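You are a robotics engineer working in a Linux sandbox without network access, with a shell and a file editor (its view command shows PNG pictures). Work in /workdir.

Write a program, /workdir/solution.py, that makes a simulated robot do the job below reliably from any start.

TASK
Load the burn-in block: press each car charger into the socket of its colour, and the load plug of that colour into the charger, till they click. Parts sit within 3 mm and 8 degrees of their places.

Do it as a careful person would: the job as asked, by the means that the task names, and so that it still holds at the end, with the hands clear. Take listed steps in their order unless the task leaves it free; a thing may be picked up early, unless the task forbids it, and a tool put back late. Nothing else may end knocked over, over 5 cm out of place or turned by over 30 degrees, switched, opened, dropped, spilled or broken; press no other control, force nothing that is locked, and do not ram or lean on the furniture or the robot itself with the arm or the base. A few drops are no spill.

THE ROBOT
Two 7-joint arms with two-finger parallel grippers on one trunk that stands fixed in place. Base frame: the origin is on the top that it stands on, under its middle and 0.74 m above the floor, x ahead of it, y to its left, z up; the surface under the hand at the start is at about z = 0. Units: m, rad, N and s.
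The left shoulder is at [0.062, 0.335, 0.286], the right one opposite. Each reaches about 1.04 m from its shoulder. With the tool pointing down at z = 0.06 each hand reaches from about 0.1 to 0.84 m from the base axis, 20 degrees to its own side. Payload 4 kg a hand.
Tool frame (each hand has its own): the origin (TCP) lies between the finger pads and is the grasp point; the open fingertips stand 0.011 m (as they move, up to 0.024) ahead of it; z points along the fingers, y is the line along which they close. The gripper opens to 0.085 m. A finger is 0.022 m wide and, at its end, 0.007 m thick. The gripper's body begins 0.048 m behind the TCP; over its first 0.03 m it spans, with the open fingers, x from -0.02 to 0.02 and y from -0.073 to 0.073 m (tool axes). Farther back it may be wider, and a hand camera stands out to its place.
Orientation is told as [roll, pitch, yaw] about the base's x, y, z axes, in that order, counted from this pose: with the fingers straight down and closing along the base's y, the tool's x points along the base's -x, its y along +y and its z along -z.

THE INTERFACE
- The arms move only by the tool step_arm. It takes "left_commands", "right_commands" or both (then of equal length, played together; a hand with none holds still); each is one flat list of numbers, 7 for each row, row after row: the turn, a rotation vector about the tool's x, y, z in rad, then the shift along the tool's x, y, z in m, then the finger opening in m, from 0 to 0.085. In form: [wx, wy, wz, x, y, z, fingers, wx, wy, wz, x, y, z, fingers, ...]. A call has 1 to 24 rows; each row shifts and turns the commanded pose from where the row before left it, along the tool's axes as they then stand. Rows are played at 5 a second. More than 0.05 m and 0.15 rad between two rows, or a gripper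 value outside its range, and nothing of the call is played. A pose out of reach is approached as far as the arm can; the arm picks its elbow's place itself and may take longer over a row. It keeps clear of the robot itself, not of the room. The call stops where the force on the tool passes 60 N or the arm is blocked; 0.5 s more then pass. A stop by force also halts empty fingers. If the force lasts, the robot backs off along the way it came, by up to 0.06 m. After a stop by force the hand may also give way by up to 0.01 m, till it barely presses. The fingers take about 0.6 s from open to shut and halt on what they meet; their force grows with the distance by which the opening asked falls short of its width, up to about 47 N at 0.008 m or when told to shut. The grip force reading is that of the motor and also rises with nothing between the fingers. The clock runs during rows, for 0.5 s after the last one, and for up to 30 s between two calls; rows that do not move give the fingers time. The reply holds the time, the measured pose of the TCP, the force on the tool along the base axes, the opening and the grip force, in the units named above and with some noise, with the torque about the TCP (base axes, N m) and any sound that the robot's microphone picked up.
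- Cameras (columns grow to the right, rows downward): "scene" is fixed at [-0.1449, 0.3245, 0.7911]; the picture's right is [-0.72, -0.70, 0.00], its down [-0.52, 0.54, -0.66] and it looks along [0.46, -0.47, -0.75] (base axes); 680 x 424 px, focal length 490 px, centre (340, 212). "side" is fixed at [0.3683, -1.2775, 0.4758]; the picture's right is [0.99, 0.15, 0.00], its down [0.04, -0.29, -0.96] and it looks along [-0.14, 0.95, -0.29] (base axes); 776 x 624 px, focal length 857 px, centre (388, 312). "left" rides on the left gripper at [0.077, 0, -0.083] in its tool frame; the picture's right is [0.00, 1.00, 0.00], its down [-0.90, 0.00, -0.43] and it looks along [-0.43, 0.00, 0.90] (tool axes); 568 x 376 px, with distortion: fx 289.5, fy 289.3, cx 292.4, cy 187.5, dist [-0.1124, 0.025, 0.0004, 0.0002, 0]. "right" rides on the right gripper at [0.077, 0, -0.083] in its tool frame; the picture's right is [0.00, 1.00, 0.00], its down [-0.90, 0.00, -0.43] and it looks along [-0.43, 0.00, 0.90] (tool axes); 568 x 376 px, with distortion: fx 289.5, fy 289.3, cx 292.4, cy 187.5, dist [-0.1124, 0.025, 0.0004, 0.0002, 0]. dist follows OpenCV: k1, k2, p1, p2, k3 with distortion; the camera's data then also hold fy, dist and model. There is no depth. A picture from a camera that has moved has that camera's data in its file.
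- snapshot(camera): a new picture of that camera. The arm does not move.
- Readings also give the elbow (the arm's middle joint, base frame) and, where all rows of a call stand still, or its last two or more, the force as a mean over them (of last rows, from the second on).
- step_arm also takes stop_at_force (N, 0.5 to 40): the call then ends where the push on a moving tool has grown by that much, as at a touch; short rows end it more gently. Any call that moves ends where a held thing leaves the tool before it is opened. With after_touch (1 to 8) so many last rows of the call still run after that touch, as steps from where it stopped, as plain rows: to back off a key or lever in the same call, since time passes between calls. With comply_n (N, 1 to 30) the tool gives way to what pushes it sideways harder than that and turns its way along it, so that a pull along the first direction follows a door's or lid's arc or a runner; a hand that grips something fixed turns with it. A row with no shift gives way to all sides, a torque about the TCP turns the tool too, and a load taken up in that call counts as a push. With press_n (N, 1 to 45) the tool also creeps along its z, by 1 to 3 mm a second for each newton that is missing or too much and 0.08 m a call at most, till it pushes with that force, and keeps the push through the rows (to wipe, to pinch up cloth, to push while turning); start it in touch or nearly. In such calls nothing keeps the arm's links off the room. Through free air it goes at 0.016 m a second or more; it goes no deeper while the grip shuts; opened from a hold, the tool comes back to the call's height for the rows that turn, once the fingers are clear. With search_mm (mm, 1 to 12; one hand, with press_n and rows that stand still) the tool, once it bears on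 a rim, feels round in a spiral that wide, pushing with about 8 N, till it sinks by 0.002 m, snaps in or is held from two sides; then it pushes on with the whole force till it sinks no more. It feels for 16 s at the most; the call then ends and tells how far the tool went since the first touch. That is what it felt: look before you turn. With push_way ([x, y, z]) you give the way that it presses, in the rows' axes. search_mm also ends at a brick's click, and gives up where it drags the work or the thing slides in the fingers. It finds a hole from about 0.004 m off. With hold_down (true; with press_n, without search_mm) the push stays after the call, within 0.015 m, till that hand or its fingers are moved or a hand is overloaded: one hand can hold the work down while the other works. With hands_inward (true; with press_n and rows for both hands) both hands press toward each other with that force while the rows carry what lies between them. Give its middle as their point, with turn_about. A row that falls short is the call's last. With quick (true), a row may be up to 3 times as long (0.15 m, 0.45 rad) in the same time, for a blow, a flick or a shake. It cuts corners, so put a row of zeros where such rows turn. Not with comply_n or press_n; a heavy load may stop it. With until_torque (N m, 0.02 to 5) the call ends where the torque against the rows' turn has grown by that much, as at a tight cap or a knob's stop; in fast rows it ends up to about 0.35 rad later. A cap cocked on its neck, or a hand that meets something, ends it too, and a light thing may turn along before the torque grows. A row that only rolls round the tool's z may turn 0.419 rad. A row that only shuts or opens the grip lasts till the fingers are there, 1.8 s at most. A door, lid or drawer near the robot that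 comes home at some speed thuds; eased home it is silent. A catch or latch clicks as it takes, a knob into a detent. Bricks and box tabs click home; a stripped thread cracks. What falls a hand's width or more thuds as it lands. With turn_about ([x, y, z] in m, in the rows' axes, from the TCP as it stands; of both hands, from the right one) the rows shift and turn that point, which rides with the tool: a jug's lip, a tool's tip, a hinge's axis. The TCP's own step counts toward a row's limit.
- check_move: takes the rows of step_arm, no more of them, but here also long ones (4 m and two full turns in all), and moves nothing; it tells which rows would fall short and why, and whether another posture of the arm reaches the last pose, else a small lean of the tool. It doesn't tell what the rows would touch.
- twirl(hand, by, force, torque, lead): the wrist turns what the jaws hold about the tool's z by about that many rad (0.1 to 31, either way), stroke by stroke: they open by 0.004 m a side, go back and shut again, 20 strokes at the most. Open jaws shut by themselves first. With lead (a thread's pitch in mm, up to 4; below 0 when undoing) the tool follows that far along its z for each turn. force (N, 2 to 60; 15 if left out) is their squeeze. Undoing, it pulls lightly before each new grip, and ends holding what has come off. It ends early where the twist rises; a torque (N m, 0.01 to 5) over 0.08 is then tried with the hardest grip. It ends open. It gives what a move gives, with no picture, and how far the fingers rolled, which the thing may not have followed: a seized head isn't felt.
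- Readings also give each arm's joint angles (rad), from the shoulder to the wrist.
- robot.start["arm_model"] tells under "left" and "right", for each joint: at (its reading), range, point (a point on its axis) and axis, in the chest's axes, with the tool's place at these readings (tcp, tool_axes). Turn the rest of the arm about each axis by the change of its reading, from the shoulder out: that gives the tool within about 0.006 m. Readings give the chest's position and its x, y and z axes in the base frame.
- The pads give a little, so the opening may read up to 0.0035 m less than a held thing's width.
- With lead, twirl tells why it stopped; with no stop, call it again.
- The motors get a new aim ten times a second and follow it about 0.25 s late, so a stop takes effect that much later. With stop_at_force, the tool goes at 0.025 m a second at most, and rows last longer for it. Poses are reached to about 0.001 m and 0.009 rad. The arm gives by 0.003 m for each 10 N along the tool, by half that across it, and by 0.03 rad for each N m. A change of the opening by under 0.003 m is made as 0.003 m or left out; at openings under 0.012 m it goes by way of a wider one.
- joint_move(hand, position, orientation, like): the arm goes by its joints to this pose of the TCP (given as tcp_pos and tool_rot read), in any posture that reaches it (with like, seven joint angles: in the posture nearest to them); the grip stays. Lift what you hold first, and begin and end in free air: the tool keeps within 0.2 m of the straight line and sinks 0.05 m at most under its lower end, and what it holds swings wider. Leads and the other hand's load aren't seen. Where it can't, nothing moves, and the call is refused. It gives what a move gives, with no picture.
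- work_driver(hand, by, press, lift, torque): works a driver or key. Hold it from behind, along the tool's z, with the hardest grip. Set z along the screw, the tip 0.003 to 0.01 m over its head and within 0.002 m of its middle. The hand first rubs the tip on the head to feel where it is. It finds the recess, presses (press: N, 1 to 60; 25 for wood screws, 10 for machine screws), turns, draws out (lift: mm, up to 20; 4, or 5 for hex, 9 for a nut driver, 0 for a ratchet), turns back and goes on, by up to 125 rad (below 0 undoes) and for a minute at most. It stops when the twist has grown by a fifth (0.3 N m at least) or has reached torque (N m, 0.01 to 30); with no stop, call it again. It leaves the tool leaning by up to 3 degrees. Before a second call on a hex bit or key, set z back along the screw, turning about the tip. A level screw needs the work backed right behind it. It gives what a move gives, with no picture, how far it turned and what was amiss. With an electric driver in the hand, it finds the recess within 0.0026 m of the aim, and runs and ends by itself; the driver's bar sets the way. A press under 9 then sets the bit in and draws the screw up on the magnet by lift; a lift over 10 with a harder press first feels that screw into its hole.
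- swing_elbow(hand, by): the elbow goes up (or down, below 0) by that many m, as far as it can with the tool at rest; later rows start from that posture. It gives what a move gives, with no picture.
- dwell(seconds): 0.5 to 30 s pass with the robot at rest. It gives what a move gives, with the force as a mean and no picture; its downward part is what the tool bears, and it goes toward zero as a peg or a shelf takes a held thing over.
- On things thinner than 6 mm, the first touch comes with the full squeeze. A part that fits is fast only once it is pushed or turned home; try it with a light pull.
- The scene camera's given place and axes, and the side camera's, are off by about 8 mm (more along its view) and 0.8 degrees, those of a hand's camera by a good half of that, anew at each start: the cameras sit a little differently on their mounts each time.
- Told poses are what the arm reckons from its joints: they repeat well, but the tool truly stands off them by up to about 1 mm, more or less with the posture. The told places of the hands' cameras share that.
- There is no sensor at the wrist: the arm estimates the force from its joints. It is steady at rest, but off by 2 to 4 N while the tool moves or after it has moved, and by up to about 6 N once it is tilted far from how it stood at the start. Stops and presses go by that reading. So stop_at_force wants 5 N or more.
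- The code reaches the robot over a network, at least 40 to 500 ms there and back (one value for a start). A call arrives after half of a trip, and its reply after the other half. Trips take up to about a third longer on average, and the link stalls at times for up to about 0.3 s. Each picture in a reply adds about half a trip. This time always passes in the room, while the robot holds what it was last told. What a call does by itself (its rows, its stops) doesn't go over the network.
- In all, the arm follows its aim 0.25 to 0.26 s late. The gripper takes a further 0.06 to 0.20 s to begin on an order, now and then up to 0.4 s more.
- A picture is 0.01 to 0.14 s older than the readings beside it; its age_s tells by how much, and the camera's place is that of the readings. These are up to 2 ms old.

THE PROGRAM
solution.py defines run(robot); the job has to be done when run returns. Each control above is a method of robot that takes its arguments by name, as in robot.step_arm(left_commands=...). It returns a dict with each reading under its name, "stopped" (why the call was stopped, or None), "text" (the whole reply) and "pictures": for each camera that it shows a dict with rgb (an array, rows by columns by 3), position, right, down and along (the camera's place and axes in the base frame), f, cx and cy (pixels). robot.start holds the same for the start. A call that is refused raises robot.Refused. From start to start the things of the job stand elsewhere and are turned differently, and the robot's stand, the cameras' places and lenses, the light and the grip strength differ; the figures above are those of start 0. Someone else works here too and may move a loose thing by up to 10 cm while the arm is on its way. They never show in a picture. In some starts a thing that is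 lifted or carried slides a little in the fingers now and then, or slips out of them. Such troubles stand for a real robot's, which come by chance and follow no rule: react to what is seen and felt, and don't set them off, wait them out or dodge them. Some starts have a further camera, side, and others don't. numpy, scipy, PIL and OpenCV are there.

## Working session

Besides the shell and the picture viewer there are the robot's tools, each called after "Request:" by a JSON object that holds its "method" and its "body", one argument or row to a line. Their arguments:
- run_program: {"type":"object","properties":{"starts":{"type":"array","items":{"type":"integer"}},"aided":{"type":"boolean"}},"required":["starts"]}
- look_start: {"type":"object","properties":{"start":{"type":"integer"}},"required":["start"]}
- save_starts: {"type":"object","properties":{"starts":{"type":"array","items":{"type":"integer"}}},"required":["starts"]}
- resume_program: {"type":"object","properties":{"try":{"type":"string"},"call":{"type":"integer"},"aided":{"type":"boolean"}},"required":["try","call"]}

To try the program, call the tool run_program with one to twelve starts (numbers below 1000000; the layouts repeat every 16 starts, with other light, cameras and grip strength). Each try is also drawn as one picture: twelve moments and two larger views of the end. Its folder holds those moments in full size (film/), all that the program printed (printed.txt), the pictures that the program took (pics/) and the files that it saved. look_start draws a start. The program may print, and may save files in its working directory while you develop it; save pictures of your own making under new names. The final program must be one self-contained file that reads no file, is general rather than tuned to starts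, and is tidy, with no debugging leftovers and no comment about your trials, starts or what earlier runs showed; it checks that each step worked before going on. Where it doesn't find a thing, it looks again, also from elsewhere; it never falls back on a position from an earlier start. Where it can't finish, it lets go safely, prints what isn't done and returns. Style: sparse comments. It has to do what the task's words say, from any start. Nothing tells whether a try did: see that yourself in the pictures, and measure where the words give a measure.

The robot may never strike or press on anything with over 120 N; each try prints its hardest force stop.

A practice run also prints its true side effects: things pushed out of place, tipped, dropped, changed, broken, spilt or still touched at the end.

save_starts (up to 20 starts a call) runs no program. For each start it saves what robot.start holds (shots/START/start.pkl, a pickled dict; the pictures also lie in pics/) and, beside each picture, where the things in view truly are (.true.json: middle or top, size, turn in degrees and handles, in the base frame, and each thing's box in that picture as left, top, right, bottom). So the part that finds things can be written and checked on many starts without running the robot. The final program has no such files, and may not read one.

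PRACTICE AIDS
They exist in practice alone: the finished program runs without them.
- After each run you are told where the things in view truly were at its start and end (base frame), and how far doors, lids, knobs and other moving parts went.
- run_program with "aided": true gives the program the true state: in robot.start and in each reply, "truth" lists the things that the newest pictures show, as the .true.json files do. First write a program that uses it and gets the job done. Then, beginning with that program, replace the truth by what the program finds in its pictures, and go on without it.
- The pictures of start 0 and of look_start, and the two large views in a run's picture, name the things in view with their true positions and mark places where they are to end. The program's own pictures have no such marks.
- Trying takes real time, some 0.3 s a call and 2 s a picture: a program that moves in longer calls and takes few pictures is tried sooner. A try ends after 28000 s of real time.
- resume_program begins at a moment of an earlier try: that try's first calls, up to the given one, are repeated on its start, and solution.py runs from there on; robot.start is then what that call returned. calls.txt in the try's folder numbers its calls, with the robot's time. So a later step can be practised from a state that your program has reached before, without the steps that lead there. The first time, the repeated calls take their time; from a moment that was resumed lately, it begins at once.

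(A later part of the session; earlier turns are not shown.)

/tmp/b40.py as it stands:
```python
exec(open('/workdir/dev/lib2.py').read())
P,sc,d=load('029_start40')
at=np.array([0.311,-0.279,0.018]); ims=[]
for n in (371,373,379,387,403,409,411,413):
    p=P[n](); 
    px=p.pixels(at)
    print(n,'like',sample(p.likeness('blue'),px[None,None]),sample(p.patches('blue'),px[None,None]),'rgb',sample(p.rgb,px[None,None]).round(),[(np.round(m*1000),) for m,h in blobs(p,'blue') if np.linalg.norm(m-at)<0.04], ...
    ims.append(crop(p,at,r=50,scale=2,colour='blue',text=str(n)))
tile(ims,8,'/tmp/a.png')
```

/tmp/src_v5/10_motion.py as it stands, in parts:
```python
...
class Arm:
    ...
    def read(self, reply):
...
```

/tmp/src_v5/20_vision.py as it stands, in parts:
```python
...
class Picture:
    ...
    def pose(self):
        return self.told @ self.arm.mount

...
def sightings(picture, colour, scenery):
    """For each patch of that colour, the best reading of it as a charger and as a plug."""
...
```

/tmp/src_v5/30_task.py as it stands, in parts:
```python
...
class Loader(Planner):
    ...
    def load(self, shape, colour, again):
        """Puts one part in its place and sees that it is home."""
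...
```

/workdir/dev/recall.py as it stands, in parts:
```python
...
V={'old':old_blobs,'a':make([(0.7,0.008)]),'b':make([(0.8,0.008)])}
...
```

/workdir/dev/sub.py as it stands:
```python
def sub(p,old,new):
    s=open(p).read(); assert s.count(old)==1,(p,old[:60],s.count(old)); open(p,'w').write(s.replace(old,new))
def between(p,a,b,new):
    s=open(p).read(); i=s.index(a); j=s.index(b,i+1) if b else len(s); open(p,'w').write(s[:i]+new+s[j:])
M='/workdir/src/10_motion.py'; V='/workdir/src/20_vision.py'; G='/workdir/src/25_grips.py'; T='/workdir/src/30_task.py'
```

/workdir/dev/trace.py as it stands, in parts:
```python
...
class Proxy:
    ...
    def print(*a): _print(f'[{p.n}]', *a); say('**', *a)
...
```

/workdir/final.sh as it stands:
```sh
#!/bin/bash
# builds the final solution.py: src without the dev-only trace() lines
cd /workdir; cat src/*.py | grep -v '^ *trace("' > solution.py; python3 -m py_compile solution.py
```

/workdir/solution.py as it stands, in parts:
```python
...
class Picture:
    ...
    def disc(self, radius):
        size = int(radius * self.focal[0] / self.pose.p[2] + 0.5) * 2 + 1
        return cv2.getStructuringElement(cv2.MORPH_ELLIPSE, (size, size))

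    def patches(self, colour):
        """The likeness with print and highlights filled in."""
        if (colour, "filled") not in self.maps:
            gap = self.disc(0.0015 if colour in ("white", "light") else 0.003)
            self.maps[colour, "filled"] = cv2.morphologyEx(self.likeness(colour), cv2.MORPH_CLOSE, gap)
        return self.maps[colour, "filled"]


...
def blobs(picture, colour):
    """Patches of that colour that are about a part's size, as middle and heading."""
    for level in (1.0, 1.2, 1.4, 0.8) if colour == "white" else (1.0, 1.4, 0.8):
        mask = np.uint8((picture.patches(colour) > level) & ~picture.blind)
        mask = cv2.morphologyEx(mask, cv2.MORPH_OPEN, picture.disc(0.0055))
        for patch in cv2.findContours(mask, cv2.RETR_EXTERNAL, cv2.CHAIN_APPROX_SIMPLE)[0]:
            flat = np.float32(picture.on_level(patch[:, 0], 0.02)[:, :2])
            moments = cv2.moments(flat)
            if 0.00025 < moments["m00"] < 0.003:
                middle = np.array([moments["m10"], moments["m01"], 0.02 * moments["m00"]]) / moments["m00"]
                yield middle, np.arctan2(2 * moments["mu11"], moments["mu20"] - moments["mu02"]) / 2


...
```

```bash
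cd /workdir && cat > /tmp/b40b.py <<'E'
exec(open('/workdir/dev/recall.py').read().split("if __name__")[0])
P,sc,d=load('029_start40')
at=np.array([0.311,-0.279,0.018])
for n in (371,373,379,387,403,409,411,413):
    p=P[n]()
    row=[]
    for k,f in V.items():
        blobs=f
        row.append((k,[(s.shape.name,round(float(s.merit),2)) for s in sightings(p,'blue',sc) if np.linalg.norm(s.pose.p-at)<0.04]))
    print(n,row)
E
OMP_NUM_THREADS=1 python3 /tmp/b40b.py
```

```text
371 [('old', []), ('a', [('plug', 0.86)]), ('b', [('plug', 0.86), ('charger', 0.38)])]
373 [('old', [('plug', 0.38)]), ('a', [('plug', 0.38)]), ('b', [('plug', 0.38)])]
379 [('old', []), ('a', []), ('b', [])]
387 [('old', []), ('a', [('plug', 0.59), ('charger', 0.5)]), ('b', [('plug', 0.59), ('charger', 0.5)])]
403 [('old', []), ('a', [('plug', 0.88), ('charger', 0.4)]), ('b', [('plug', 0.88), ('charger', 0.39)])]
409 [('old', [('plug', 0.61)]), ('a', [('plug', 0.61)]), ('b', [('plug', 0.61)])]
411 [('old', []), ('a', [('plug', 0.92), ('charger', 0.55)]), ('b', [('plug', 0.92), ('charger', 0.56)])]
413 [('old', []), ('a', [('plug', 0.93)]), ('b', [('plug', 0.93)])]
```

```bash
cd /workdir && python3 - <<'E'
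exec(open('/workdir/dev/sub.py').read())
sub(V,'''    for level in (1.0, 1.2, 1.4, 0.8) if colour == "white" else (1.0, 1.4, 0.8):
        mask = np.uint8((picture.patches(colour) > level) & ~picture.blind)
        mask = cv2.morphologyEx(mask, cv2.MORPH_OPEN, picture.disc(0.0055))
''','''    for level in (1.0, 1.2, 1.4, 0.8) if colour == "white" else (1.0, 1.4, 0.8, 0.7):
        mask = np.uint8((picture.patches(colour) > level) & ~picture.blind)
        if level < 0.75:
            # In glare only the rim of a face keeps its colour.
            mask = cv2.morphologyEx(mask, cv2.MORPH_CLOSE, picture.disc(0.008))
        mask = cv2.morphologyEx(mask, cv2.MORPH_OPEN, picture.disc(0.0055))
''')
E
rm -rf /tmp/src_v6; cp -r src /tmp/src_v6; ./final.sh; cp solution.py /tmp/final_v6.py
awk 'length>120' solution.py; grep -n "trace" solution.py; grep -n "open(\|pickle\|truth" solution.py; python3 -m pyflakes solution.py 2>&1 | head; wc -l solution.py; OMP_NUM_THREADS=1 python3 /tmp/b40.py
```

```text
1362:                                         if np.trace(tool.R.T @ reach.tool.R) > 2.8
python3.13: No module named pyflakes
1711 solution.py
371 like [[0.8092845]] [[0.8092845]] rgb [[[149. 189. 253.]]] [(array([ 305., -276.,   20.]),)] [('plug', np.float64(0.86))]
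373 like [[1.2009246]] [[1.2083098]] rgb [[[ 94. 126. 202.]]] [(array([ 316., -279.,   20.]),), (array([ 312., -281.,   20.]),), (array([ 309., -282.,   20.]),)] [('plug', np.float64(0.38))]
379 like [[0.42777282]] [[0.42777282]] rgb [[[184. 220. 254.]]] [] []
387 like [[0.90859765]] [[0.90859765]] rgb [[[142. 182. 255.]]] [(array([ 305., -276.,   20.]),)] [('plug', np.float64(0.59)), ('charger', np.float64(0.5))]
403 like [[0.84983087]] [[0.85352314]] rgb [[[146. 187. 254.]]] [(array([ 305., -276.,   20.]),)] [('plug', np.float64(0.88)), ('charger', np.float64(0.4))]
409 like [[1.3055058]] [[1.3132119]] rgb [[[ 98. 145. 245.]]] [(array([ 315., -278.,   20.]),), (array([ 307., -278.,   20.]),)] [('plug', np.float64(0.61))]
411 like [[0.8814268]] [[0.8814268]] rgb [[[149. 177. 244.]]] [(array([ 306., -277.,   20.]),)] [('plug', np.float64(0.92)), ('charger', np.float64(0.55))]
413 like [[0.26964897]] [[0.37084565]] rgb [[[180. 229. 250.]]] [(array([ 307., -277.,   20.]),)] [('plug', np.float64(0.93))]
```

```bash
cd /workdir && cat src/10_motion.py
```

```text
"""Loads the burn-in block: each charger into its socket, then each load plug into its charger."""
import collections
import contextlib
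import functools
import itertools
from dataclasses import dataclass, field

import cv2
import numpy as np
from scipy.optimize import least_squares
from scipy.spatial.transform import Rotation

UP = np.array([0.0, 0.0, 1.0])
TOOL_DOWN = np.diag([-1.0, 1.0, -1.0])
CAMERA_AT = np.array([0.077, 0.0, -0.083])
CAMERA_AXES = np.array([[0.0, -0.9028, -0.43], [1.0, 0.0, 0.0], [0.0, -0.43, 0.9028]])
WIDE_OPEN = 0.085
COLOURS = ("red", "white", "blue", "yellow")

# The fixture, in the block's frame: origin on the bench under its middle, y along the sockets.
MAT_Z, BLOCK_Z, RING_Z, SOCKET_Z = 0.012, 0.060, 0.0622, 0.063
SOCKET_RADIUS, SOCKET_PITCH = 0.019, 0.060
RINGS = [(x, y) for x in (-0.015, 0.065) for y in (0.19, 0.26)]
HOLDERS = [(x, -y) for x, y in RINGS]


class Setback(Exception):
    """A step did not work; the caller may look again and retry."""


# ---------------------------------------------------------------- geometry

def unit(v):
    v = np.asarray(v, float)
    return v / np.linalg.norm(v, axis=-1, keepdims=True)


def turn(axis, angle):
    return Rotation.from_rotvec(np.asarray(axis, float) * angle).as_matrix()


def frame(z, y=None):
    """Axes with the given z, and y as near to the given one as can be."""
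    z = unit(z)
    y = np.eye(3)[np.argmin(np.abs(z))] if y is None else np.asarray(y, float)
    y = unit(y - z * (z @ y))
    return np.column_stack([np.cross(y, z), y, z])


def angle_about(axis, a, b):
    return np.arctan2(axis @ np.cross(a, b), a @ b - (a @ axis) * (b @ axis))


def wrap(angle, period=2 * np.pi):
    return (angle + period / 2) % period - period / 2


@dataclass
class Pose:
    p: np.ndarray
    R: np.ndarray = field(default_factory=lambda: np.eye(3))

    def __matmul__(self, other):
        return Pose(self.p + self.R @ other.p, self.R @ other.R)

    def __call__(self, points):
        return np.asarray(points) @ self.R.T + self.p

    def inv(self):
        return Pose(-self.R.T @ self.p, self.R.T)

    def shifted(self, by):
        return Pose(self.p + by, self.R)

    def nudged(self, six):
        return self @ Pose(np.asarray(six[:3], float), turn(six[3:6], 1.0))


def spun(angle):
    return Pose(np.zeros(3), turn(UP, angle))


@dataclass
class Solid:
    """A box whose edges along z are rounded; with full rounding, a cylinder."""
    pose: Pose
    half: tuple
    rounding: float = 0.0


def box(pose, low, high, rounding=0.0):
    low, high = np.array(low, float), np.array(high, float)
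    return Solid(pose @ Pose((low + high) / 2), (high - low) / 2, rounding)


def rod(a, b, radius):
    a, b = np.array(a, float), np.array(b, float)
    return Solid(Pose((a + b) / 2, frame(b - a)), (radius, radius, np.linalg.norm(b - a) / 2), radius)


class Obstacles:
    def __init__(self, solids):
        self.R = np.array([s.pose.R for s in solids])
        self.origin = np.array([s.pose.p @ s.pose.R for s in solids])
        self.rounding = np.array([s.rounding for s in solids])
        self.core = np.array([s.half for s in solids]) - np.outer(self.rounding, [1, 1, 0])

    def distances(self, points, which=slice(None)):
        d = np.abs(points @ self.R[which] - self.origin[which, None]) - self.core[which, None]
        x, y, z = d[..., 0], d[..., 1], d[..., 2]
        side = np.hypot(np.maximum(x, 0), np.maximum(y, 0)) + np.minimum(np.maximum(x, y), 0)
        side -= self.rounding[which, None]
        return np.hypot(np.maximum(side, 0), np.maximum(z, 0)) + np.minimum(np.maximum(side, z), 0)

    def gap(self, points, radii=0.0, most=0.05):
        """The least distance from a set of spheres (or from each of several sets) to any solid."""
        flat = points.reshape(-1, 3)
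        middle = flat.mean(0)
        reach = np.linalg.norm(flat - middle, axis=1).max() + np.max(radii)
        near = self.distances(middle[None])[:, 0] < reach + most
        return (self.distances(flat, near).reshape(-1, *points.shape[:-1]) - radii).min((0, -1), initial=most)


def fixture_solids(block):
    solids = [box(block, (-0.35, -0.39, -0.05), (0.49, 1.35, 0.0)),
              box(block, (-0.085, -0.31, -0.01), (0.235, 0.31, MAT_Z)),
              box(block, (-0.0475, -0.14, 0.0), (0.0475, 0.14, 0.016), 0.006),
              box(block, (-0.0375, -0.125, 0.0), (0.0375, 0.125, BLOCK_Z)),
              box(block, (-0.019, -0.109, 0.0), (0.019, 0.109, SOCKET_Z), 0.019),
              box(block, (0.03, -0.115, 0.025), (0.046, -0.095, 0.047))]
    solids += [rod(block((x, y, 0.0)), block((x, y, 0.038)), 0.019) for x, y in RINGS]
    solids += [box(block, (x - 0.012, y - 0.016, 0.0), (x + 0.012, y + 0.016, 0.026), 0.004) for x, y in HOLDERS]
    return solids


def room_solids(block):
    """The wall, its shelf, the leaflets and the rack of boxes round the fixture."""
    slope = block @ Pose(np.array([0.245, 0.0, 0.0]), turn((0, 1, 0), 0.56))
    return [box(block, (0.48, -1.5, -0.8), (0.8, 1.5, 1.5)),
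            box(block, (0.11, -0.29, 0.725), (0.6, 0.6, 1.0)),
            box(block, (0.36, -0.24, 0.55), (0.6, 0.5, 0.8)),
            box(slope, (0.0, -0.25, -0.01), (0.2, 0.25, 0.325)),
            box(slope, (0.0, 0.4, -0.01), (0.2, 1.1, 0.325)),
            box(block, (-0.07, 0.371, 0.0), (0.17, 0.56, 0.035)),
            box(block, (-0.053, 0.38, 0.0), (0.153, 0.55, 0.133))]


def unseen_solids():
    """Where the arms don't go before the bench has been seen."""
    base = Pose(np.zeros(3))
    return [box(base, (-1, -1.5, -1), (1, 1.5, 0.15)), box(base, (0.34, -1.5, 0.725), (1, 1.5, 1)),
            box(base, (0.6, -1.5, 0), (1, 1.5, 1))]


def stand_solids():
    """The camera mast between the arms."""
    return [rod((0, 0, 0), (0, 0, 0.1), 0.052),
            box(Pose(np.zeros(3)), (-0.11, -0.032, 0.09), (0.08, 0.032, 0.128)),
            rod((-0.005, 0, 0.12), (-0.17, 0, 0.77), 0.03),
            rod((-0.14, -0.08, 0.86), (-0.14, 0.08, 0.86), 0.09)]


# ---------------------------------------------------------------- the hand's shape

def lattice(xs, ys, zs):
    return np.array(list(itertools.product(xs, ys, zs)), float)


def fingertip(opening):
    """How far the fingertips stand ahead of the TCP."""
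    return np.sqrt(0.0572 ** 2 - (opening / 2 - 0.005) ** 2) - 0.033


@functools.lru_cache(64)
def finger_points(opening):
    tip, half = fingertip(opening), opening / 2
    points = []
    for back, thick, wide in ((0, 7, 11), (4, 7.5, 11), (9, 8, 11), (15, 10, 11), (22, 12, 11), (29, 15, 12),
                              (34, 20, 20), (38, 27, 20), (46, 33, 20)):
        ys = half + np.linspace(0, thick, 2 + int(thick > 14)) / 1000
        points.append(lattice(np.linspace(-wide, wide, 5) / 1000, ys, [tip - back / 1000]))
    knuckle = lattice(np.linspace(-0.02, 0.02, 5), [0.065 + 0.1 * opening], [-0.062])
    points += [knuckle + (points[-1][2::3] - knuckle) * share for share in (-0.3, 0.0, 0.33, 0.66)]
    points = np.vstack(points)
    return np.vstack([points, points * [1, -1, 1]])


def body_spheres():
    """The gripper's body with its side box and cameras, and the wrist, as x, y, z, radius."""
    groups = [(lattice([0], [-0.022, 0, 0.022], [-0.066, -0.085]), 0.022),
              (lattice([-0.044], [-0.01, 0.01], [-0.091, -0.109]), 0.014),
              (lattice([0.081], [0], [-0.096]), 0.023),
              (lattice([0.052], [0], [-0.113]), 0.012),
              (lattice([0.066], [-0.033, -0.011, 0.011, 0.033], [-0.149]), 0.02),
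              (lattice([0], [0], np.arange(-0.125, -0.3, -0.028)), 0.046)]
    return np.vstack([np.column_stack([c, np.full(len(c), r)]) for c, r in groups])


BODY = body_spheres()


# ---------------------------------------------------------------- kinematics

class Chain:
    UPPER_ARM, FOREARM, HAND = 0.421, 0.3143, 0.3095

    def __init__(self, start, name):
        model = start["arm_model"][name]
        chest = Pose(np.array(start["chest position"]), np.array(start["chest axes"]).T)
        self.zero = np.array(model["at"])
        self.low, self.high = np.array(model["range"]).T
        self.points = chest(model["point"])
        self.axes = unit(np.array(model["axis"]) @ chest.R.T)
        self.tool = chest @ Pose(np.array(model["tcp"]), frame(model["tool_axes"][2], model["tool_axes"][1]))
        self.cross = np.array([np.cross(np.eye(3), a) for a in self.axes])
        self.cross2 = self.cross @ self.cross
        self.shoulder = np.append(self.points[0, :2], self.points[1, 2])

    def forward(self, q):
        """The tool's pose, and a point on each joint's axis and that axis."""
        d = (q - self.zero)[:, None, None]
        turns = np.eye(3) + np.sin(d) * self.cross + (1 - np.cos(d)) * self.cross2
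        R, p = np.eye(3), np.zeros(3)
        points, axes = np.empty((7, 3)), np.empty((7, 3))
        for i in range(7):
            points[i], axes[i] = R @ self.points[i] + p, R @ self.axes[i]
            R = R @ turns[i]
            p = points[i] - R @ self.points[i]
        return Pose(p, R) @ self.tool, points, axes

    def slack(self, q):
        return np.minimum(q - self.low, self.high - q)

    def inverse(self, pose, swivel):
        """The elbow-up posture with the third joint at `swivel`, or None."""
        wrist = pose.p - self.HAND * pose.R[:, 2]
        d = wrist - self.shoulder
        a, b = self.UPPER_ARM, self.FOREARM
        cosine = (d @ d - a * a - b * b) / (2 * a * b)
        if not np.cos(self.high[3]) < cosine < 0.97:
            return None
        bend = np.arccos(cosine)
        lean = np.arctan2(np.hypot(d[0], d[1]), d[2]) - np.arctan2(b * np.sin(bend), a + b * cosine)
        q = np.array([np.arctan2(d[1], d[0]) * np.sign(self.axes[0, 2]), lean, swivel, bend, 0.0, 1.0, 0.0])
        moving = [0, 1, 3]
        for _ in range(12):
            _, points, axes = self.forward(q)
            miss = wrist - points[5]
            if miss @ miss < 1e-8:
                break
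            step = np.linalg.lstsq(np.cross(axes[moving], points[5] - points[moving]).T, miss, rcond=None)[0]
            q[moving] += step * min(1.0, 0.5 / np.abs(step).max())
        else:
            return None
        q[4] += angle_about(axes[4], axes[5], np.cross(points[5] - points[4], pose.R[:, 2]))
        for joint, column in ((5, 2), (6, 0)):
            tool, _, axes = self.forward(q)
            q[joint] += angle_about(axes[joint], tool.R[:, column], pose.R[:, column])
        q = wrap(q)
        return q if self.slack(q).min() > 0 else None


# ---------------------------------------------------------------- an arm

class Arm:
    SLACK = np.array([0.3, 0.2, 0.3, 0.03, 0.3, 0.08, 0.22])

    def __init__(self, robot, name):
        self.robot, self.name = robot, name
        self.chain = Chain(robot.start, name)
        self.opening = WIDE_OPEN
        self.load = np.empty((0, 3))
        self.mount = Pose(np.zeros(3))
        self.obstacles = self.parked = None
        self.sounds = []
        self.read(robot.start)
        self.aim = self.pose

    def read(self, reply):
        def value(key):
            return np.array(reply[f"{self.name}_{key}"], float)

        self.pose = Pose(value("tcp_pos"), Rotation.from_euler("xyz", value("tool_rot")).as_matrix() @ TOOL_DOWN)
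        self.q, self.force, self.width = value("joint angles"), value("force"), float(value("grip_width"))
        self.stopped = reply["stopped"] or next((key for key in reply if "out of reach" in key), None)
        if reply.get("heard"):
            self.sounds.append(str(reply["heard"]))

    def solids(self, q):
        tool, points, _ = self.chain.forward(q)
        hand = box(tool, (-0.055, -0.075, -0.17), (0.1, 0.075, 0.025))
        return [rod(points[1], points[3], 0.06), rod(points[3], points[5], 0.055), rod(points[5], tool.p, 0.05), hand]

    def pedestal(self):
        return rod(self.chain.shoulder * [1, 1, 0], self.chain.shoulder + 0.05 * UP, 0.05)

    # -- planning

    def hand_gap(self, pose, opening=None, loaded=True):
        fingers = finger_points(max(self.opening, self.width) if opening is None else opening)
        points = np.vstack([fingers, self.load]) if loaded else fingers
        return min(self.obstacles.gap(pose(points)), self.body_gap(pose))

    def body_gap(self, pose):
        return self.obstacles.gap(pose(BODY[:, :3]), BODY[:, 3])

    def link_gap(self, q):
        tool, points, _ = self.chain.forward(q)
        upper = np.linspace(points[1], points[3], 9)
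        links = np.vstack([upper[3:], np.linspace(points[3], points[5], 7)])
        folded = np.linalg.norm(tool(BODY[:, :3])[:, None] - upper, axis=2).min(1) - BODY[:, 3] - 0.05
        return min(self.obstacles.gap(links, 0.055), folded.min())

    def gap(self, q):
        return min(self.link_gap(q), self.hand_gap(self.chain.forward(q)[0]))

    def posture(self, *poses, near=None):
        """The best posture for the first pose that also serves the others, as (cost, joints), or None."""
        near = self.q if near is None else near
        found = []
        for swivel in (0.0, 0.45, -0.45, 0.9, -0.9):
            qs = list(itertools.takewhile(self.suits, (self.chain.inverse(p, swivel) for p in poses)))
            if len(qs) == len(poses) and np.ptp(qs, axis=0).max() < 1.7:
                found.append((np.abs(qs[0] - near).max() + 2 * abs(swivel), qs[0]))
            if found and found[-1][0] < 2 * abs(swivel) + 1.0:
                break
        return min(found, key=lambda item: item[0], default=None)

    def suits(self, q):
        return (q is not None and (self.chain.slack(q) > self.SLACK).all() and q[5] > 0.25
                and abs(q[0]) < 1.8 and self.link_gap(q) > 0.015)

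    def clear_way(self, a, b, margin):
        count = int(np.abs(b - a) @ [25, 25, 15, 20, 10, 12, 5]) + 3
        shares = np.random.default_rng(0).permutation(np.linspace(0, 1, count))
        return all(self.gap(a + (b - a) * s) > margin for s in shares)

    def raised(self, q, height):
        pose = self.chain.forward(q)[0]
        for outward in (0.0, 0.05, 0.1):
            shift = height * UP + outward * unit((pose.p - self.chain.shoulder) * [1, 1, 0])
            above = self.chain.inverse(pose.shifted(shift), q[2])
            if above is not None and np.abs(above - q).max() < 1.2:
                return above
        return q

    def route(self, start, goal, margin):
        """Postures that lead clear of everything from start to goal: by way of a lift, else by a random search."""
        def clear(a, b):
            return self.gap(b) > margin and self.clear_way(a, b, margin)

        def grow(tree, q):
            for path in sorted(tree, key=lambda path: np.abs(path[-1] - q).max())[:3]:
                if clear(path[-1], q):
                    tree.append(path + [q])
                    return tree[-1]
            return None

        if clear(start, goal):
            return [start, goal]
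        trees = [[start]], [[goal]]
        for height in (0.05, 0.1, 0.17):
            for tree in trees:
                grow(tree, self.raised(tree[0][0], height))
            for out, back in sorted(itertools.product(*trees), key=lambda pair: len(pair[0] + pair[1]))[1:]:
                if clear(out[-1], back[-1]):
                    return out + back[::-1]
        rng = np.random.default_rng(1)
        for spread in np.linspace(0.15, 0.6, 400):
            a, b = (tree[rng.integers(len(tree))][-1] for tree in trees)
            q = np.clip(a + (b - a) * rng.uniform(0, 1, 7) + rng.normal(0, spread, 7),
                        self.chain.low + 0.1, self.chain.high - 0.1)
            if self.chain.forward(q)[0].p[2] < 0.33 and q[5] > 0.2 and self.gap(q) > margin:
                out, back = (grow(tree, q) for tree in trees)
                if out and back:
                    return out + back[-2::-1]
        return None

    # -- moving

    def swing(self, a, b, pose=None, splits=4):
        """Moves the joints from a to b, in pieces that keep the tool near a straight line."""
        line = np.array([self.chain.forward(q)[0].p for q in np.linspace(a, b, 9)])
        bulge = np.linalg.norm(line - np.linspace(line[0], line[-1], 9), axis=1).max()
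        if bulge < 0.1 and line[:, 2].min() > min(line[0, 2], line[-1, 2]) - 0.02:
            target = pose or self.chain.forward(b)[0]
            angles = Rotation.from_matrix(target.R @ TOOL_DOWN).as_euler("xyz")
            with contextlib.suppress(self.robot.Refused):
                self.read(self.robot.joint_move(hand=self.name, position=target.p.tolist(),
                                                orientation=angles.tolist(), like=b.tolist()))
                self.aim = self.pose if self.stopped else target
                if self.stopped:
                    raise Setback(self.stopped)
                return
        if not splits:
            raise Setback("a move was refused")
        self.swing(a, (a + b) / 2, None, splits - 1)
        self.swing((a + b) / 2, b, pose, splits - 1)

    def travel(self, pose, goal):
        """Goes through free air to `pose` in the posture `goal`."""
        room = 0.8 * min(self.gap(self.q), self.gap(goal))
        route = self.route(self.q, goal, min(0.02, room - 0.002)) or self.route(self.q, goal, min(0.006, room - 0.004))
        if not route:
            raise Setback("there is no clear way for the arm")
        for a, b in zip(route, route[1:]):
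            self.swing(a, b, pose if b is goal else None)

    def go(self, pose, *later):
        choice = self.posture(pose, *later)
        if choice is None:
            raise Setback("out of reach")
        self.travel(pose, choice[1])

    def slide(self, pose, step=0.02, rows=1, **options):
        """Moves the tool in a straight line; tells whether it got there without a stop."""
        spin = Rotation.from_matrix(self.aim.R.T @ pose.R).as_rotvec()
        shift = pose.p - self.aim.p
        rows = int(np.clip(np.ceil(max(np.linalg.norm(shift) / step, np.linalg.norm(spin) / 0.1)), rows, 24))
        commands = []
        for i in range(rows):
            R = self.aim.R @ turn(spin, i / rows)
            commands += [*spin / rows, *R.T @ shift / rows, self.opening]
        self.read(self.robot.step_arm(**{f"{self.name}_commands": [float(c) for c in commands]}, **options))
        self.aim = self.pose if self.stopped else pose
        return not self.stopped

    def settle(self, pose):
        """Takes out what the joints' friction has left of the way to `pose`."""
        for _ in range(2):
            short = pose.p - self.pose.p
            if np.linalg.norm(short) > 0.005:
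                raise Setback("the hand fell short")
            if np.linalg.norm(short) > 0.0007:
                self.slide(self.aim.shifted(0.8 * short), rows=2)

    def fingers(self, opening):
        self.opening = float(np.clip(opening, 0.0, WIDE_OPEN))
        self.slide(self.aim, rows=3)

    def camera_pose(self, tool):
        return tool @ Pose(CAMERA_AT, CAMERA_AXES) @ self.mount
```

```bash
cd /workdir && cat src/25_grips.py
```

```text
# ---------------------------------------------------------------- ways to hold a part

@dataclass
class Hold:
    """Two faces to pinch: the way across them, their distance, points on them, and points that the pads must miss."""
    cost: float
    across: tuple
    width: float
    contact: np.ndarray
    shunned: np.ndarray = None


def spots(x, y, z):
    return lattice(*(np.arange(low, high + 0.1, 2.0) for low, high in (x, y, z))) / 1000


HOLDS = {CHARGER: [Hold(0.0, (1, 0, 0), 0.026, spots((0, 0), (0, 0), (9, 29))),
                   Hold(0.5, (1, 0, 0), 0.0206, spots((0, 0), (0, 0), (-20, 6)), spots((-8, 8), (-8, 8), (8, 8))),
                   Hold(0.6, (0, 0, 1), 0.06, spots((-1, 1), (-1, 1), (0, 0)))],
         PLUG: [Hold(0.0, (1, 0, 0), 0.02, spots((0, 0), (-5, 5), (-11.5, 20.5))),
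                Hold(0.2, (0, 1, 0), 0.012, spots((-9, 9), (0, 0), (-11.5, 20.5))),
                Hold(0.6, (0, 0, 1), 0.043, spots((-3, 3), (-1, 1), (0, 0)))]}
HOVER = 0.07
LEANS = np.radians([0, 12, -12, 25, -25, 36, -36, 45, -45, 53, -53, 62, -62, 72, -72])
FINE_LEANS = np.radians(np.arange(-58, 59, 2.5))


@dataclass
class Grip:
    """The tool's pose in the part's frame. `direct` grips leave the part free to be plugged in."""
    tool: Pose
    width: float
    direct: bool


@dataclass
class Reach:
    """How an arm gets to a pose: in which posture, along which line, and with the fingers how far open."""
    cost: float
    tool: Pose
    way: np.ndarray
    opening: float
    joints: np.ndarray = None

    @property
    def hover(self):
        return self.tool.shifted(HOVER * self.way)


def rests(shape, grip):
    """The poses, about the origin, in which a part held so can be laid on a level top."""
    for roll in np.arange(0, 2 * np.pi, np.pi / 18 if shape.round else np.pi / 2):
        pose = shape.lying((0, 0), 0.0, 0.0, roll)
        tool = pose @ grip.tool
        if (tool.R[2, 2] < -0.25 and abs(tool.R[2, 1]) < 0.4 and (tool(BODY[:, :3])[:, 2] - BODY[:, 3]).min() > 0.01
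                and tool(finger_points(grip.width))[:, 2].min() > -0.006):
            yield pose


def stances(part, leans):
    """Ways to turn the hand for a part, as cost, hold, axes, and whether the part could go straight to its socket."""
    shape, axis = part.shape, part.pose.R[:, 2]
    trusted = part.sure and (part.flat or shape.round or axis[2] > 0.9)
    for hold in HOLDS[shape]:
        if shape.round and not hold.across[2]:
            level = frame(axis, UP + 0.001)[:, 0]
            closings = [(0.0, turn(axis, roll) @ level) for roll in np.radians(np.arange(-90, 90, 10))]
        else:
            across = part.pose.R @ hold.across
            closings = [(skew, turn(frame(across, UP + 0.001)[:, 0], skew) @ across)
                        for skew in (0, 0.09, -0.09, 0.18, -0.18)]
        for (skew, closing), lean in itertools.product(closings, leans):
            if abs(closing[2]) < 0.6:
                R = frame(turn(closing, lean) @ frame(closing, -UP)[:, 1], closing)
                cost = hold.cost + 3 * abs(skew) + 1.5 * abs(closing[2]) + 0.8 * abs(lean)
                slant = np.arccos(np.clip(-R[:, 2] @ axis, -1, 1))
                if abs(np.cos(slant)) < 0.93:
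                    yield cost + 2.0 + 3 * max(0.0, abs(slant - np.pi / 2) - 0.8), hold, R, False
                if trusted and slant < 1.17 and not skew and not hold.across[2]:
                    yield cost + 1.8 * max(0.0, slant - 0.8), hold, R, True


def seats(part, hold, R, direct):
    """The places of the TCP at which the pads hold the part, and what each costs."""
    to_tool = part.pose.R.T @ R
    contact = hold.contact @ to_tool * [1, 0, 1]
    low, high = contact.min(0), contact.max(0)
    tips = lattice(np.arange(low[0] - 0.008, high[0] + 0.009, 0.002), [0.0],
                   np.arange(low[2] + 0.003, high[2] + 0.012, 0.001))

    def depth(points):
        offset = tips[:, None] - points
        return np.minimum(0.011 - np.abs(offset[..., 0]), offset[..., 2])

    usable = (depth(contact).max(1) > 0.0028) & (tips[:, 2] < low[2] + 0.03)
    if hold.shunned is not None:
        usable &= depth(hold.shunned @ to_tool).max(1) < -0.001
    if direct:
        usable &= tips @ to_tool[2] - 0.011 * abs(to_tool[2, 0]) > part.shape.bare
    tips = tips[usable]
    inside = depth(contact)
    share = (inside > 0.001) / (inside > 0.001).sum(1, keepdims=True)
    middle = share @ contact
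    spread = np.sqrt(np.abs(share @ (contact ** 2).sum(1) - (middle ** 2).sum(1)))
    lever = np.linalg.norm((middle - 0.004 * to_tool[2])[:, [0, 2]], axis=1)
    costs = 200 * np.maximum(0.007 - inside.max(1), 0) + 120 * np.maximum(0.006 - spread, 0) + 20 * lever
    return part.pose.p + (tips - [0, 0, fingertip(hold.width)]) @ R.T, costs


def roomiest(arm, R, places, costs, width, span, cargo):
    """Of these places for a tool with these axes, the best reach that leaves room for the fingers and `cargo`."""
    def gap(points, shift=0.0):
        return arm.obstacles.gap(places[:, None] + shift + points @ R.T, most=0.006)

    free = gap(finger_points(width)) > 0.001 if len(places) else []
    if not np.any(free):
        return None
    order = np.flatnonzero(free)[np.argsort(costs[free])]
    order = np.append(order[:10], order[10::max(1, len(order) // 30)])
    places, costs, best = places[order], costs[order], None
    for (detour, way), spare in itertools.product(((0.0, UP), (0.4, -R[:, 2])), (0.016, 0.011, 0.007)):
        floor = detour + 700 * max(0.0, 0.006 - spare / 2)
        steps = np.outer([0.004 / max(way[2], 0.2), 0.012, 0.025, 0.045, HOVER], way)
        if best and best.cost <= costs[0] + floor:
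            continue
        if detour and arm.obstacles.gap(np.vstack(cargo + steps[1:, None])) < -0.001:
            continue
        fingers = finger_points(span + spare)
        room = np.minimum(np.min([gap(fingers, step) for step in steps], axis=0), spare / 2 - 0.001)
        total = np.where((room > 0.0015) & (gap(fingers) > 0.001), costs, np.inf)
        total += detour + 700 * np.maximum(0.005 - room, 0)
        if total.min() < (best.cost if best else np.inf):
            best = Reach(total.min(), Pose(places[total.argmin()], R), way, span + spare)
    return best


def postures(arm, reach, sides=(1, -1)):
    """The reach with the hand one way round and the other, where the arm can make it."""
    for side in sides:
        tool = Pose(reach.tool.p, reach.tool.R * [side, side, 1])
        room = min(arm.body_gap(tool.shifted(step * reach.way)) for step in (0, HOVER / 2, HOVER))
        choice = room > 0.005 and arm.posture(tool.shifted(HOVER * reach.way), tool)
        if choice:
            cost = reach.cost + 0.15 * choice[0] + 60 * max(0.0, 0.015 - room)
            yield Reach(cost, tool, reach.way, reach.opening, choice[1])
```

Request:
{"method": "run_program", "body": {
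  "starts": [100,101,102,103,104,105,106,107,108,109,110,111],
  "aided": false
}}

```text
start 100: the program ran to its end; ended at 719 s after 392 calls; force stops 0; side effects: none; picture: runs/030_start100/film.png
truly, at the start (base frame, m): car charger middle [0.398, -0.088, 0.024], turned -38.0 degrees; load plug middle [0.251, -0.377, 0.018], turned -13.0 degrees; car charger middle [0.163, -0.091, 0.024], turned 152.0 degrees; load plug middle [0.384, -0.218, 0.018], turned 63.0 degrees; car charger middle [0.104, 0.083, 0.012], turned 139.0 degrees; load plug middle [0.37, -0.423, 0.018], turned -11.0 degrees; car charger middle [0.359, 0.081, 0.024], turned 111.0 degrees; load plug middle [0.123, -0.113, 0.006], turned -10.0 degrees; burn-in leaflet middle [0.588, -0.153, 0.133], turned -89.0 degrees; burn-in pallet middle [0.31, -0.18, 0.019], turned -90.0 degrees; burn-in block middle [0.235, -0.18, 0.038], turned -90.0 degrees; orange-sealed box middle [0.372, 0.283, 0.067], turned -90.0 degrees; blue-sealed box middle [0.314, 0.285, 0.067], turned -90.0 degrees; red-sealed box middle [0.256, 0.283, 0.067], turned -90.0 degrees; ribbed foam stand middle [0.285, 0.285, 0.017], turned -90.0 degrees
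truly, at the end (base frame, m): car charger middle [0.235, -0.09, 0.055], turned -90.0 degrees; load plug middle [0.235, -0.09, 0.098], turned -90.0 degrees; car charger middle [0.235, -0.15, 0.055], turned 89.0 degrees; load plug middle [0.235, -0.15, 0.098], turned -90.0 degrees; car charger middle [0.235, -0.21, 0.055], turned -90.0 degrees; load plug middle [0.235, -0.21, 0.098], turned -90.0 degrees; car charger middle [0.235, -0.27, 0.055], turned 89.0 degrees; load plug middle [0.235, -0.27, 0.098], turned -90.0 degrees; export carton left bottom flap middle [0.2, 0.715, 0.008], turned to 0.0 degrees (shut 90.0, open 0.0); export carton left wall middle [0.31, 0.715, 0.008], turned to 2.0 degrees (shut 90.0, open 0.0); export carton back bottom flap middle [0.196, 0.535, 0.011], turned to 0.0 degrees (shut 90.0, open 0.0); export carton back wall middle [0.31, 0.535, 0.011], turned to 178.0 degrees (shut 90.0, open 0.0); red tape gun middle [0.318, 0.917, 0.029], turned 5.0 degrees; export carton left top flap middle [0.42, 0.715, 0.008], turned to 0.0 degrees (shut 90.0, open 0.0); export carton back top flap middle [0.424, 0.535, 0.011], turned to 0.0 degrees (shut 90.0, open 0.0)
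truly, parts that move: export carton back top flap turns from 90 (shut) to 0 (open) degrees: 0 at the start, 0 to 0 on the way, 0 at the end; export carton right top flap turns from 90 (shut) to 0 (open) degrees: -0 at the start, -0 to -0 on the way, -0 at the end; export carton back wall turns from 90 (shut) to 0 (open) degrees: 178 at the start, 178 to 178 on the way, 178 at the end; export carton left bottom flap turns from 90 (shut) to 0 (open) degrees: 0 at the start, 0 to 0 on the way, 0 at the end; export carton left wall turns from 90 (shut) to 0 (open) degrees: 2 at the start, 2 to 2 on the way, 2 at the end; export carton back bottom flap turns from 90 (shut) to 0 (open) degrees: 0 at the start, 0 to 0 on the way, 0 at the end; export carton left top flap turns from 90 (shut) to 0 (open) degrees: 0 at the start, 0 to 0 on the way, 0 at the end

start 101: the program ran to its end; ended at 980 s after 472 calls; force stops 0; side effects: none; picture: runs/030_start101/film.png
truly, at the start (base frame, m): car charger middle [0.391, -0.176, 0.024], turned 165.0 degrees; load plug middle [0.18, -0.361, 0.011], turned 65.0 degrees; car charger middle [0.159, -0.135, 0.012], turned 154.0 degrees; load plug middle [0.392, -0.273, 0.018], turned 42.0 degrees; car charger middle [0.27, -0.108, 0.024], turned -4.0 degrees; load plug middle [0.323, -0.598, 0.018], turned -22.0 degrees; car charger middle [0.31, -0.062, 0.024], turned 167.0 degrees; load plug middle [0.197, -0.434, 0.017], turned -90.0 degrees; orange-sealed box middle [0.422, 0.133, 0.067], turned -90.0 degrees; blue-sealed box middle [0.364, 0.135, 0.067], turned -90.0 degrees; red-sealed box middle [0.306, 0.133, 0.067], turned -90.0 degrees; burn-in leaflet middle [0.641, -0.339, 0.133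], turned -88.0 degrees; ribbed foam stand middle [0.335, 0.135, 0.017], turned -90.0 degrees; green-sealed box middle [0.248, 0.135, 0.067], turned -90.0 degrees; burn-in pallet middle [0.36, -0.33, 0.019], turned -90.0 degrees; burn-in block middle [0.285, -0.33, 0.038], turned -90.0 degrees
truly, at the end (base frame, m): car charger middle [0.285, -0.24, 0.055], turned 90.0 degrees; load plug middle [0.286, -0.24, 0.098], turned -90.0 degrees; car charger middle [0.285, -0.3, 0.055], turned -91.0 degrees; load plug middle [0.285, -0.3, 0.098], turned -90.0 degrees; car charger middle [0.286, -0.36, 0.055], turned -89.0 degrees; load plug middle [0.286, -0.361, 0.098], turned -90.0 degrees; car charger middle [0.285, -0.42, 0.055], turned -91.0 degrees; load plug middle [0.285, -0.42, 0.098], turned 90.0 degrees; red tape gun middle [0.368, 0.767, 0.029], turned 5.0 degrees; export carton left wall middle [0.36, 0.565, 0.008], turned to 2.0 degrees (shut 90.0, open 0.0); export carton back bottom flap middle [0.246, 0.385, 0.011], turned to 0.0 degrees (shut 90.0, open 0.0)
truly, parts that move: export carton back bottom flap turns from 90 (shut) to 0 (open) degrees: 0 at the start, 0 to 0 on the way, 0 at the end; export carton back wall turns from 90 (shut) to 0 (open) degrees: 178 at the start, 178 to 178 on the way, 178 at the end; export carton right wall turns from 90 (shut) to 0 (open) degrees: 2 at the start, 2 to 2 on the way, 2 at the end; export carton back top flap turns from 90 (shut) to 0 (open) degrees: 0 at the start, 0 to 0 on the way, 0 at the end; export carton left wall turns from 90 (shut) to 0 (open) degrees: 2 at the start, 2 to 2 on the way, 2 at the end; export carton left top flap turns from 90 (shut) to 0 (open) degrees: 0 at the start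, 0 to 0 on the way, 0 at the end; export carton right top flap turns from 90 (shut) to 0 (open) degrees: -0 at the start, -0 to -0 on the way, -0 at the end; export carton left bottom flap turns from 90 (shut) to 0 (open) degrees: 0 at the start, 0 to 0 on the way, 0 at the end
Retrying the yellow plug: stopped (right hand): the held thing left the tool; the commanded pose is now the measured one
Retrying the yellow plug: it is no longer where it was

start 102: the program ran to its end; ended at 1017 s after 567 calls; force stops 0; side effects: none; picture: runs/030_start102/film.png
truly, at the start (base frame, m): car charger middle [0.393, 0.037, 0.024], turned -89.0 degrees; load plug middle [0.197, -0.15, 0.018], turned 71.0 degrees; car charger middle [0.221, 0.149, 0.024], turned 132.0 degrees; load plug middle [0.366, -0.048, 0.018], turned -87.0 degrees; car charger middle [0.269, 0.13, 0.042], turned 79.0 degrees; load plug middle [0.363, -0.357, 0.018], turned -121.0 degrees; car charger middle [0.386, 0.154, 0.024], turned -134.0 degrees; load plug middle [0.193, -0.116, 0.016], turned -55.0 degrees; orange-sealed box middle [0.422, 0.333, 0.067], turned -90.0 degrees; blue-sealed box middle [0.364, 0.335, 0.067], turned -90.0 degrees; red-sealed box middle [0.306, 0.333, 0.067], turned -90.0 degrees; ribbed foam stand middle [0.335, 0.335, 0.017], turned -90.0 degrees; green-sealed box middle [0.248, 0.335, 0.067], turned -90.0 degrees; burn-in leaflet middle [0.634, -0.098, 0.133], turned -90.0 degrees; burn-in block middle [0.285, -0.13, 0.038], turned -90.0 degrees; burn-in pallet middle [0.36, -0.13, 0.019], turned -90.0 degrees
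truly, at the end (base frame, m): car charger middle [0.285, -0.04, 0.055], turned 91.0 degrees; load plug middle [0.285, -0.039, 0.098], turned -90.0 degrees; car charger middle [0.285, -0.1, 0.055], turned 90.0 degrees; load plug middle [0.285, -0.099, 0.098], turned -90.0 degrees; car charger middle [0.285, -0.16, 0.055], turned 90.0 degrees; load plug middle [0.286, -0.159, 0.098], turned -90.0 degrees; car charger middle [0.285, -0.219, 0.055], turned -91.0 degrees; load plug middle [0.286, -0.219, 0.098], turned -91.0 degrees; export carton left bottom flap middle [0.25, 0.765, 0.008], turned to 0.0 degrees (shut 90.0, open 0.0); export carton back bottom flap middle [0.246, 0.585, 0.011], turned to 0.0 degrees (shut 90.0, open 0.0); export carton left wall middle [0.36, 0.765, 0.008], turned to 2.0 degrees (shut 90.0, open 0.0); export carton back wall middle [0.36, 0.585, 0.011], turned to 178.0 degrees (shut 90.0, open 0.0); export carton right wall middle [0.36, 0.555, 0.004], turned to 2.0 degrees (shut 90.0, open 0.0); export carton left top flap middle [0.47, 0.765, 0.008], turned to 0.0 degrees (shut 90.0, open 0.0); red tape gun middle [0.369, 0.967, 0.029], turned 5.0 degrees; export carton front top flap middle [0.474, 0.735, 0.002], turned to 0.0 degrees (shut 90.0, open 0.0)
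truly, parts that move: export carton back wall turns from 90 (shut) to 0 (open) degrees: 178 at the start, 178 to 178 on the way, 178 at the end; export carton right wall turns from 90 (shut) to 0 (open) degrees: 2 at the start, 2 to 2 on the way, 2 at the end; export carton back bottom flap turns from 90 (shut) to 0 (open) degrees: 0 at the start, 0 to 0 on the way, 0 at the end; export carton back top flap turns from 90 (shut) to 0 (open) degrees: 0 at the start, 0 to 0 on the way, 0 at the end; export carton right top flap turns from 90 (shut) to 0 (open) degrees: -0 at the start, -0 to -0 on the way, -0 at the end; export carton left bottom flap turns from 90 (shut) to 0 (open) degrees: 0 at the start, 0 to 0 on the way, 0 at the end; export carton left wall turns from 90 (shut) to 0 (open) degrees: 2 at the start, 2 to 2 on the way, 2 at the end; export carton left top flap turns from 90 (shut) to 0 (open) degrees: 0 at the start, 0 to 0 on the way, 0 at the end
Retrying the red plug: stopped (right hand): the held thing left the tool; the commanded pose is now the measured one
Retrying the white plug: the grip missed
Retrying the yellow plug: stopped (right hand): the held thing left the tool; the commanded pose is now the measured one

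start 103: the program ran to its end; ended at 997 s after 479 calls; force stops 0; side effects: none; picture: runs/030_start103/film.png
truly, at the start (base frame, m): car charger middle [0.336, -0.232, 0.024], turned 38.0 degrees; load plug middle [0.121, -0.153, 0.006], turned -85.0 degrees; car charger middle [0.248, 0.095, 0.024], turned -120.0 degrees; load plug middle [0.298, -0.111, 0.018], turned 173.0 degrees; car charger middle [0.159, -0.074, 0.025], turned 122.0 degrees; load plug middle [0.271, -0.398, 0.018], turned 178.0 degrees; car charger middle [0.288, 0.213, 0.012], turned -11.0 degrees; load plug middle [0.123, -0.25, 0.006], turned -44.0 degrees; burn-in leaflet middle [0.597, -0.146, 0.133], turned -89.0 degrees; burn-in pallet middle [0.31, -0.13, 0.019], turned -90.0 degrees; orange-sealed box middle [0.372, 0.333, 0.067], turned -90.0 degrees; burn-in block middle [0.235, -0.13, 0.038], turned -90.0 degrees; blue-sealed box middle [0.314, 0.335, 0.067], turned -90.0 degrees; red-sealed box middle [0.256, 0.333, 0.067], turned -90.0 degrees; ribbed foam stand middle [0.285, 0.335, 0.017], turned -90.0 degrees; green-sealed box middle [0.198, 0.335, 0.067], turned -90.0 degrees
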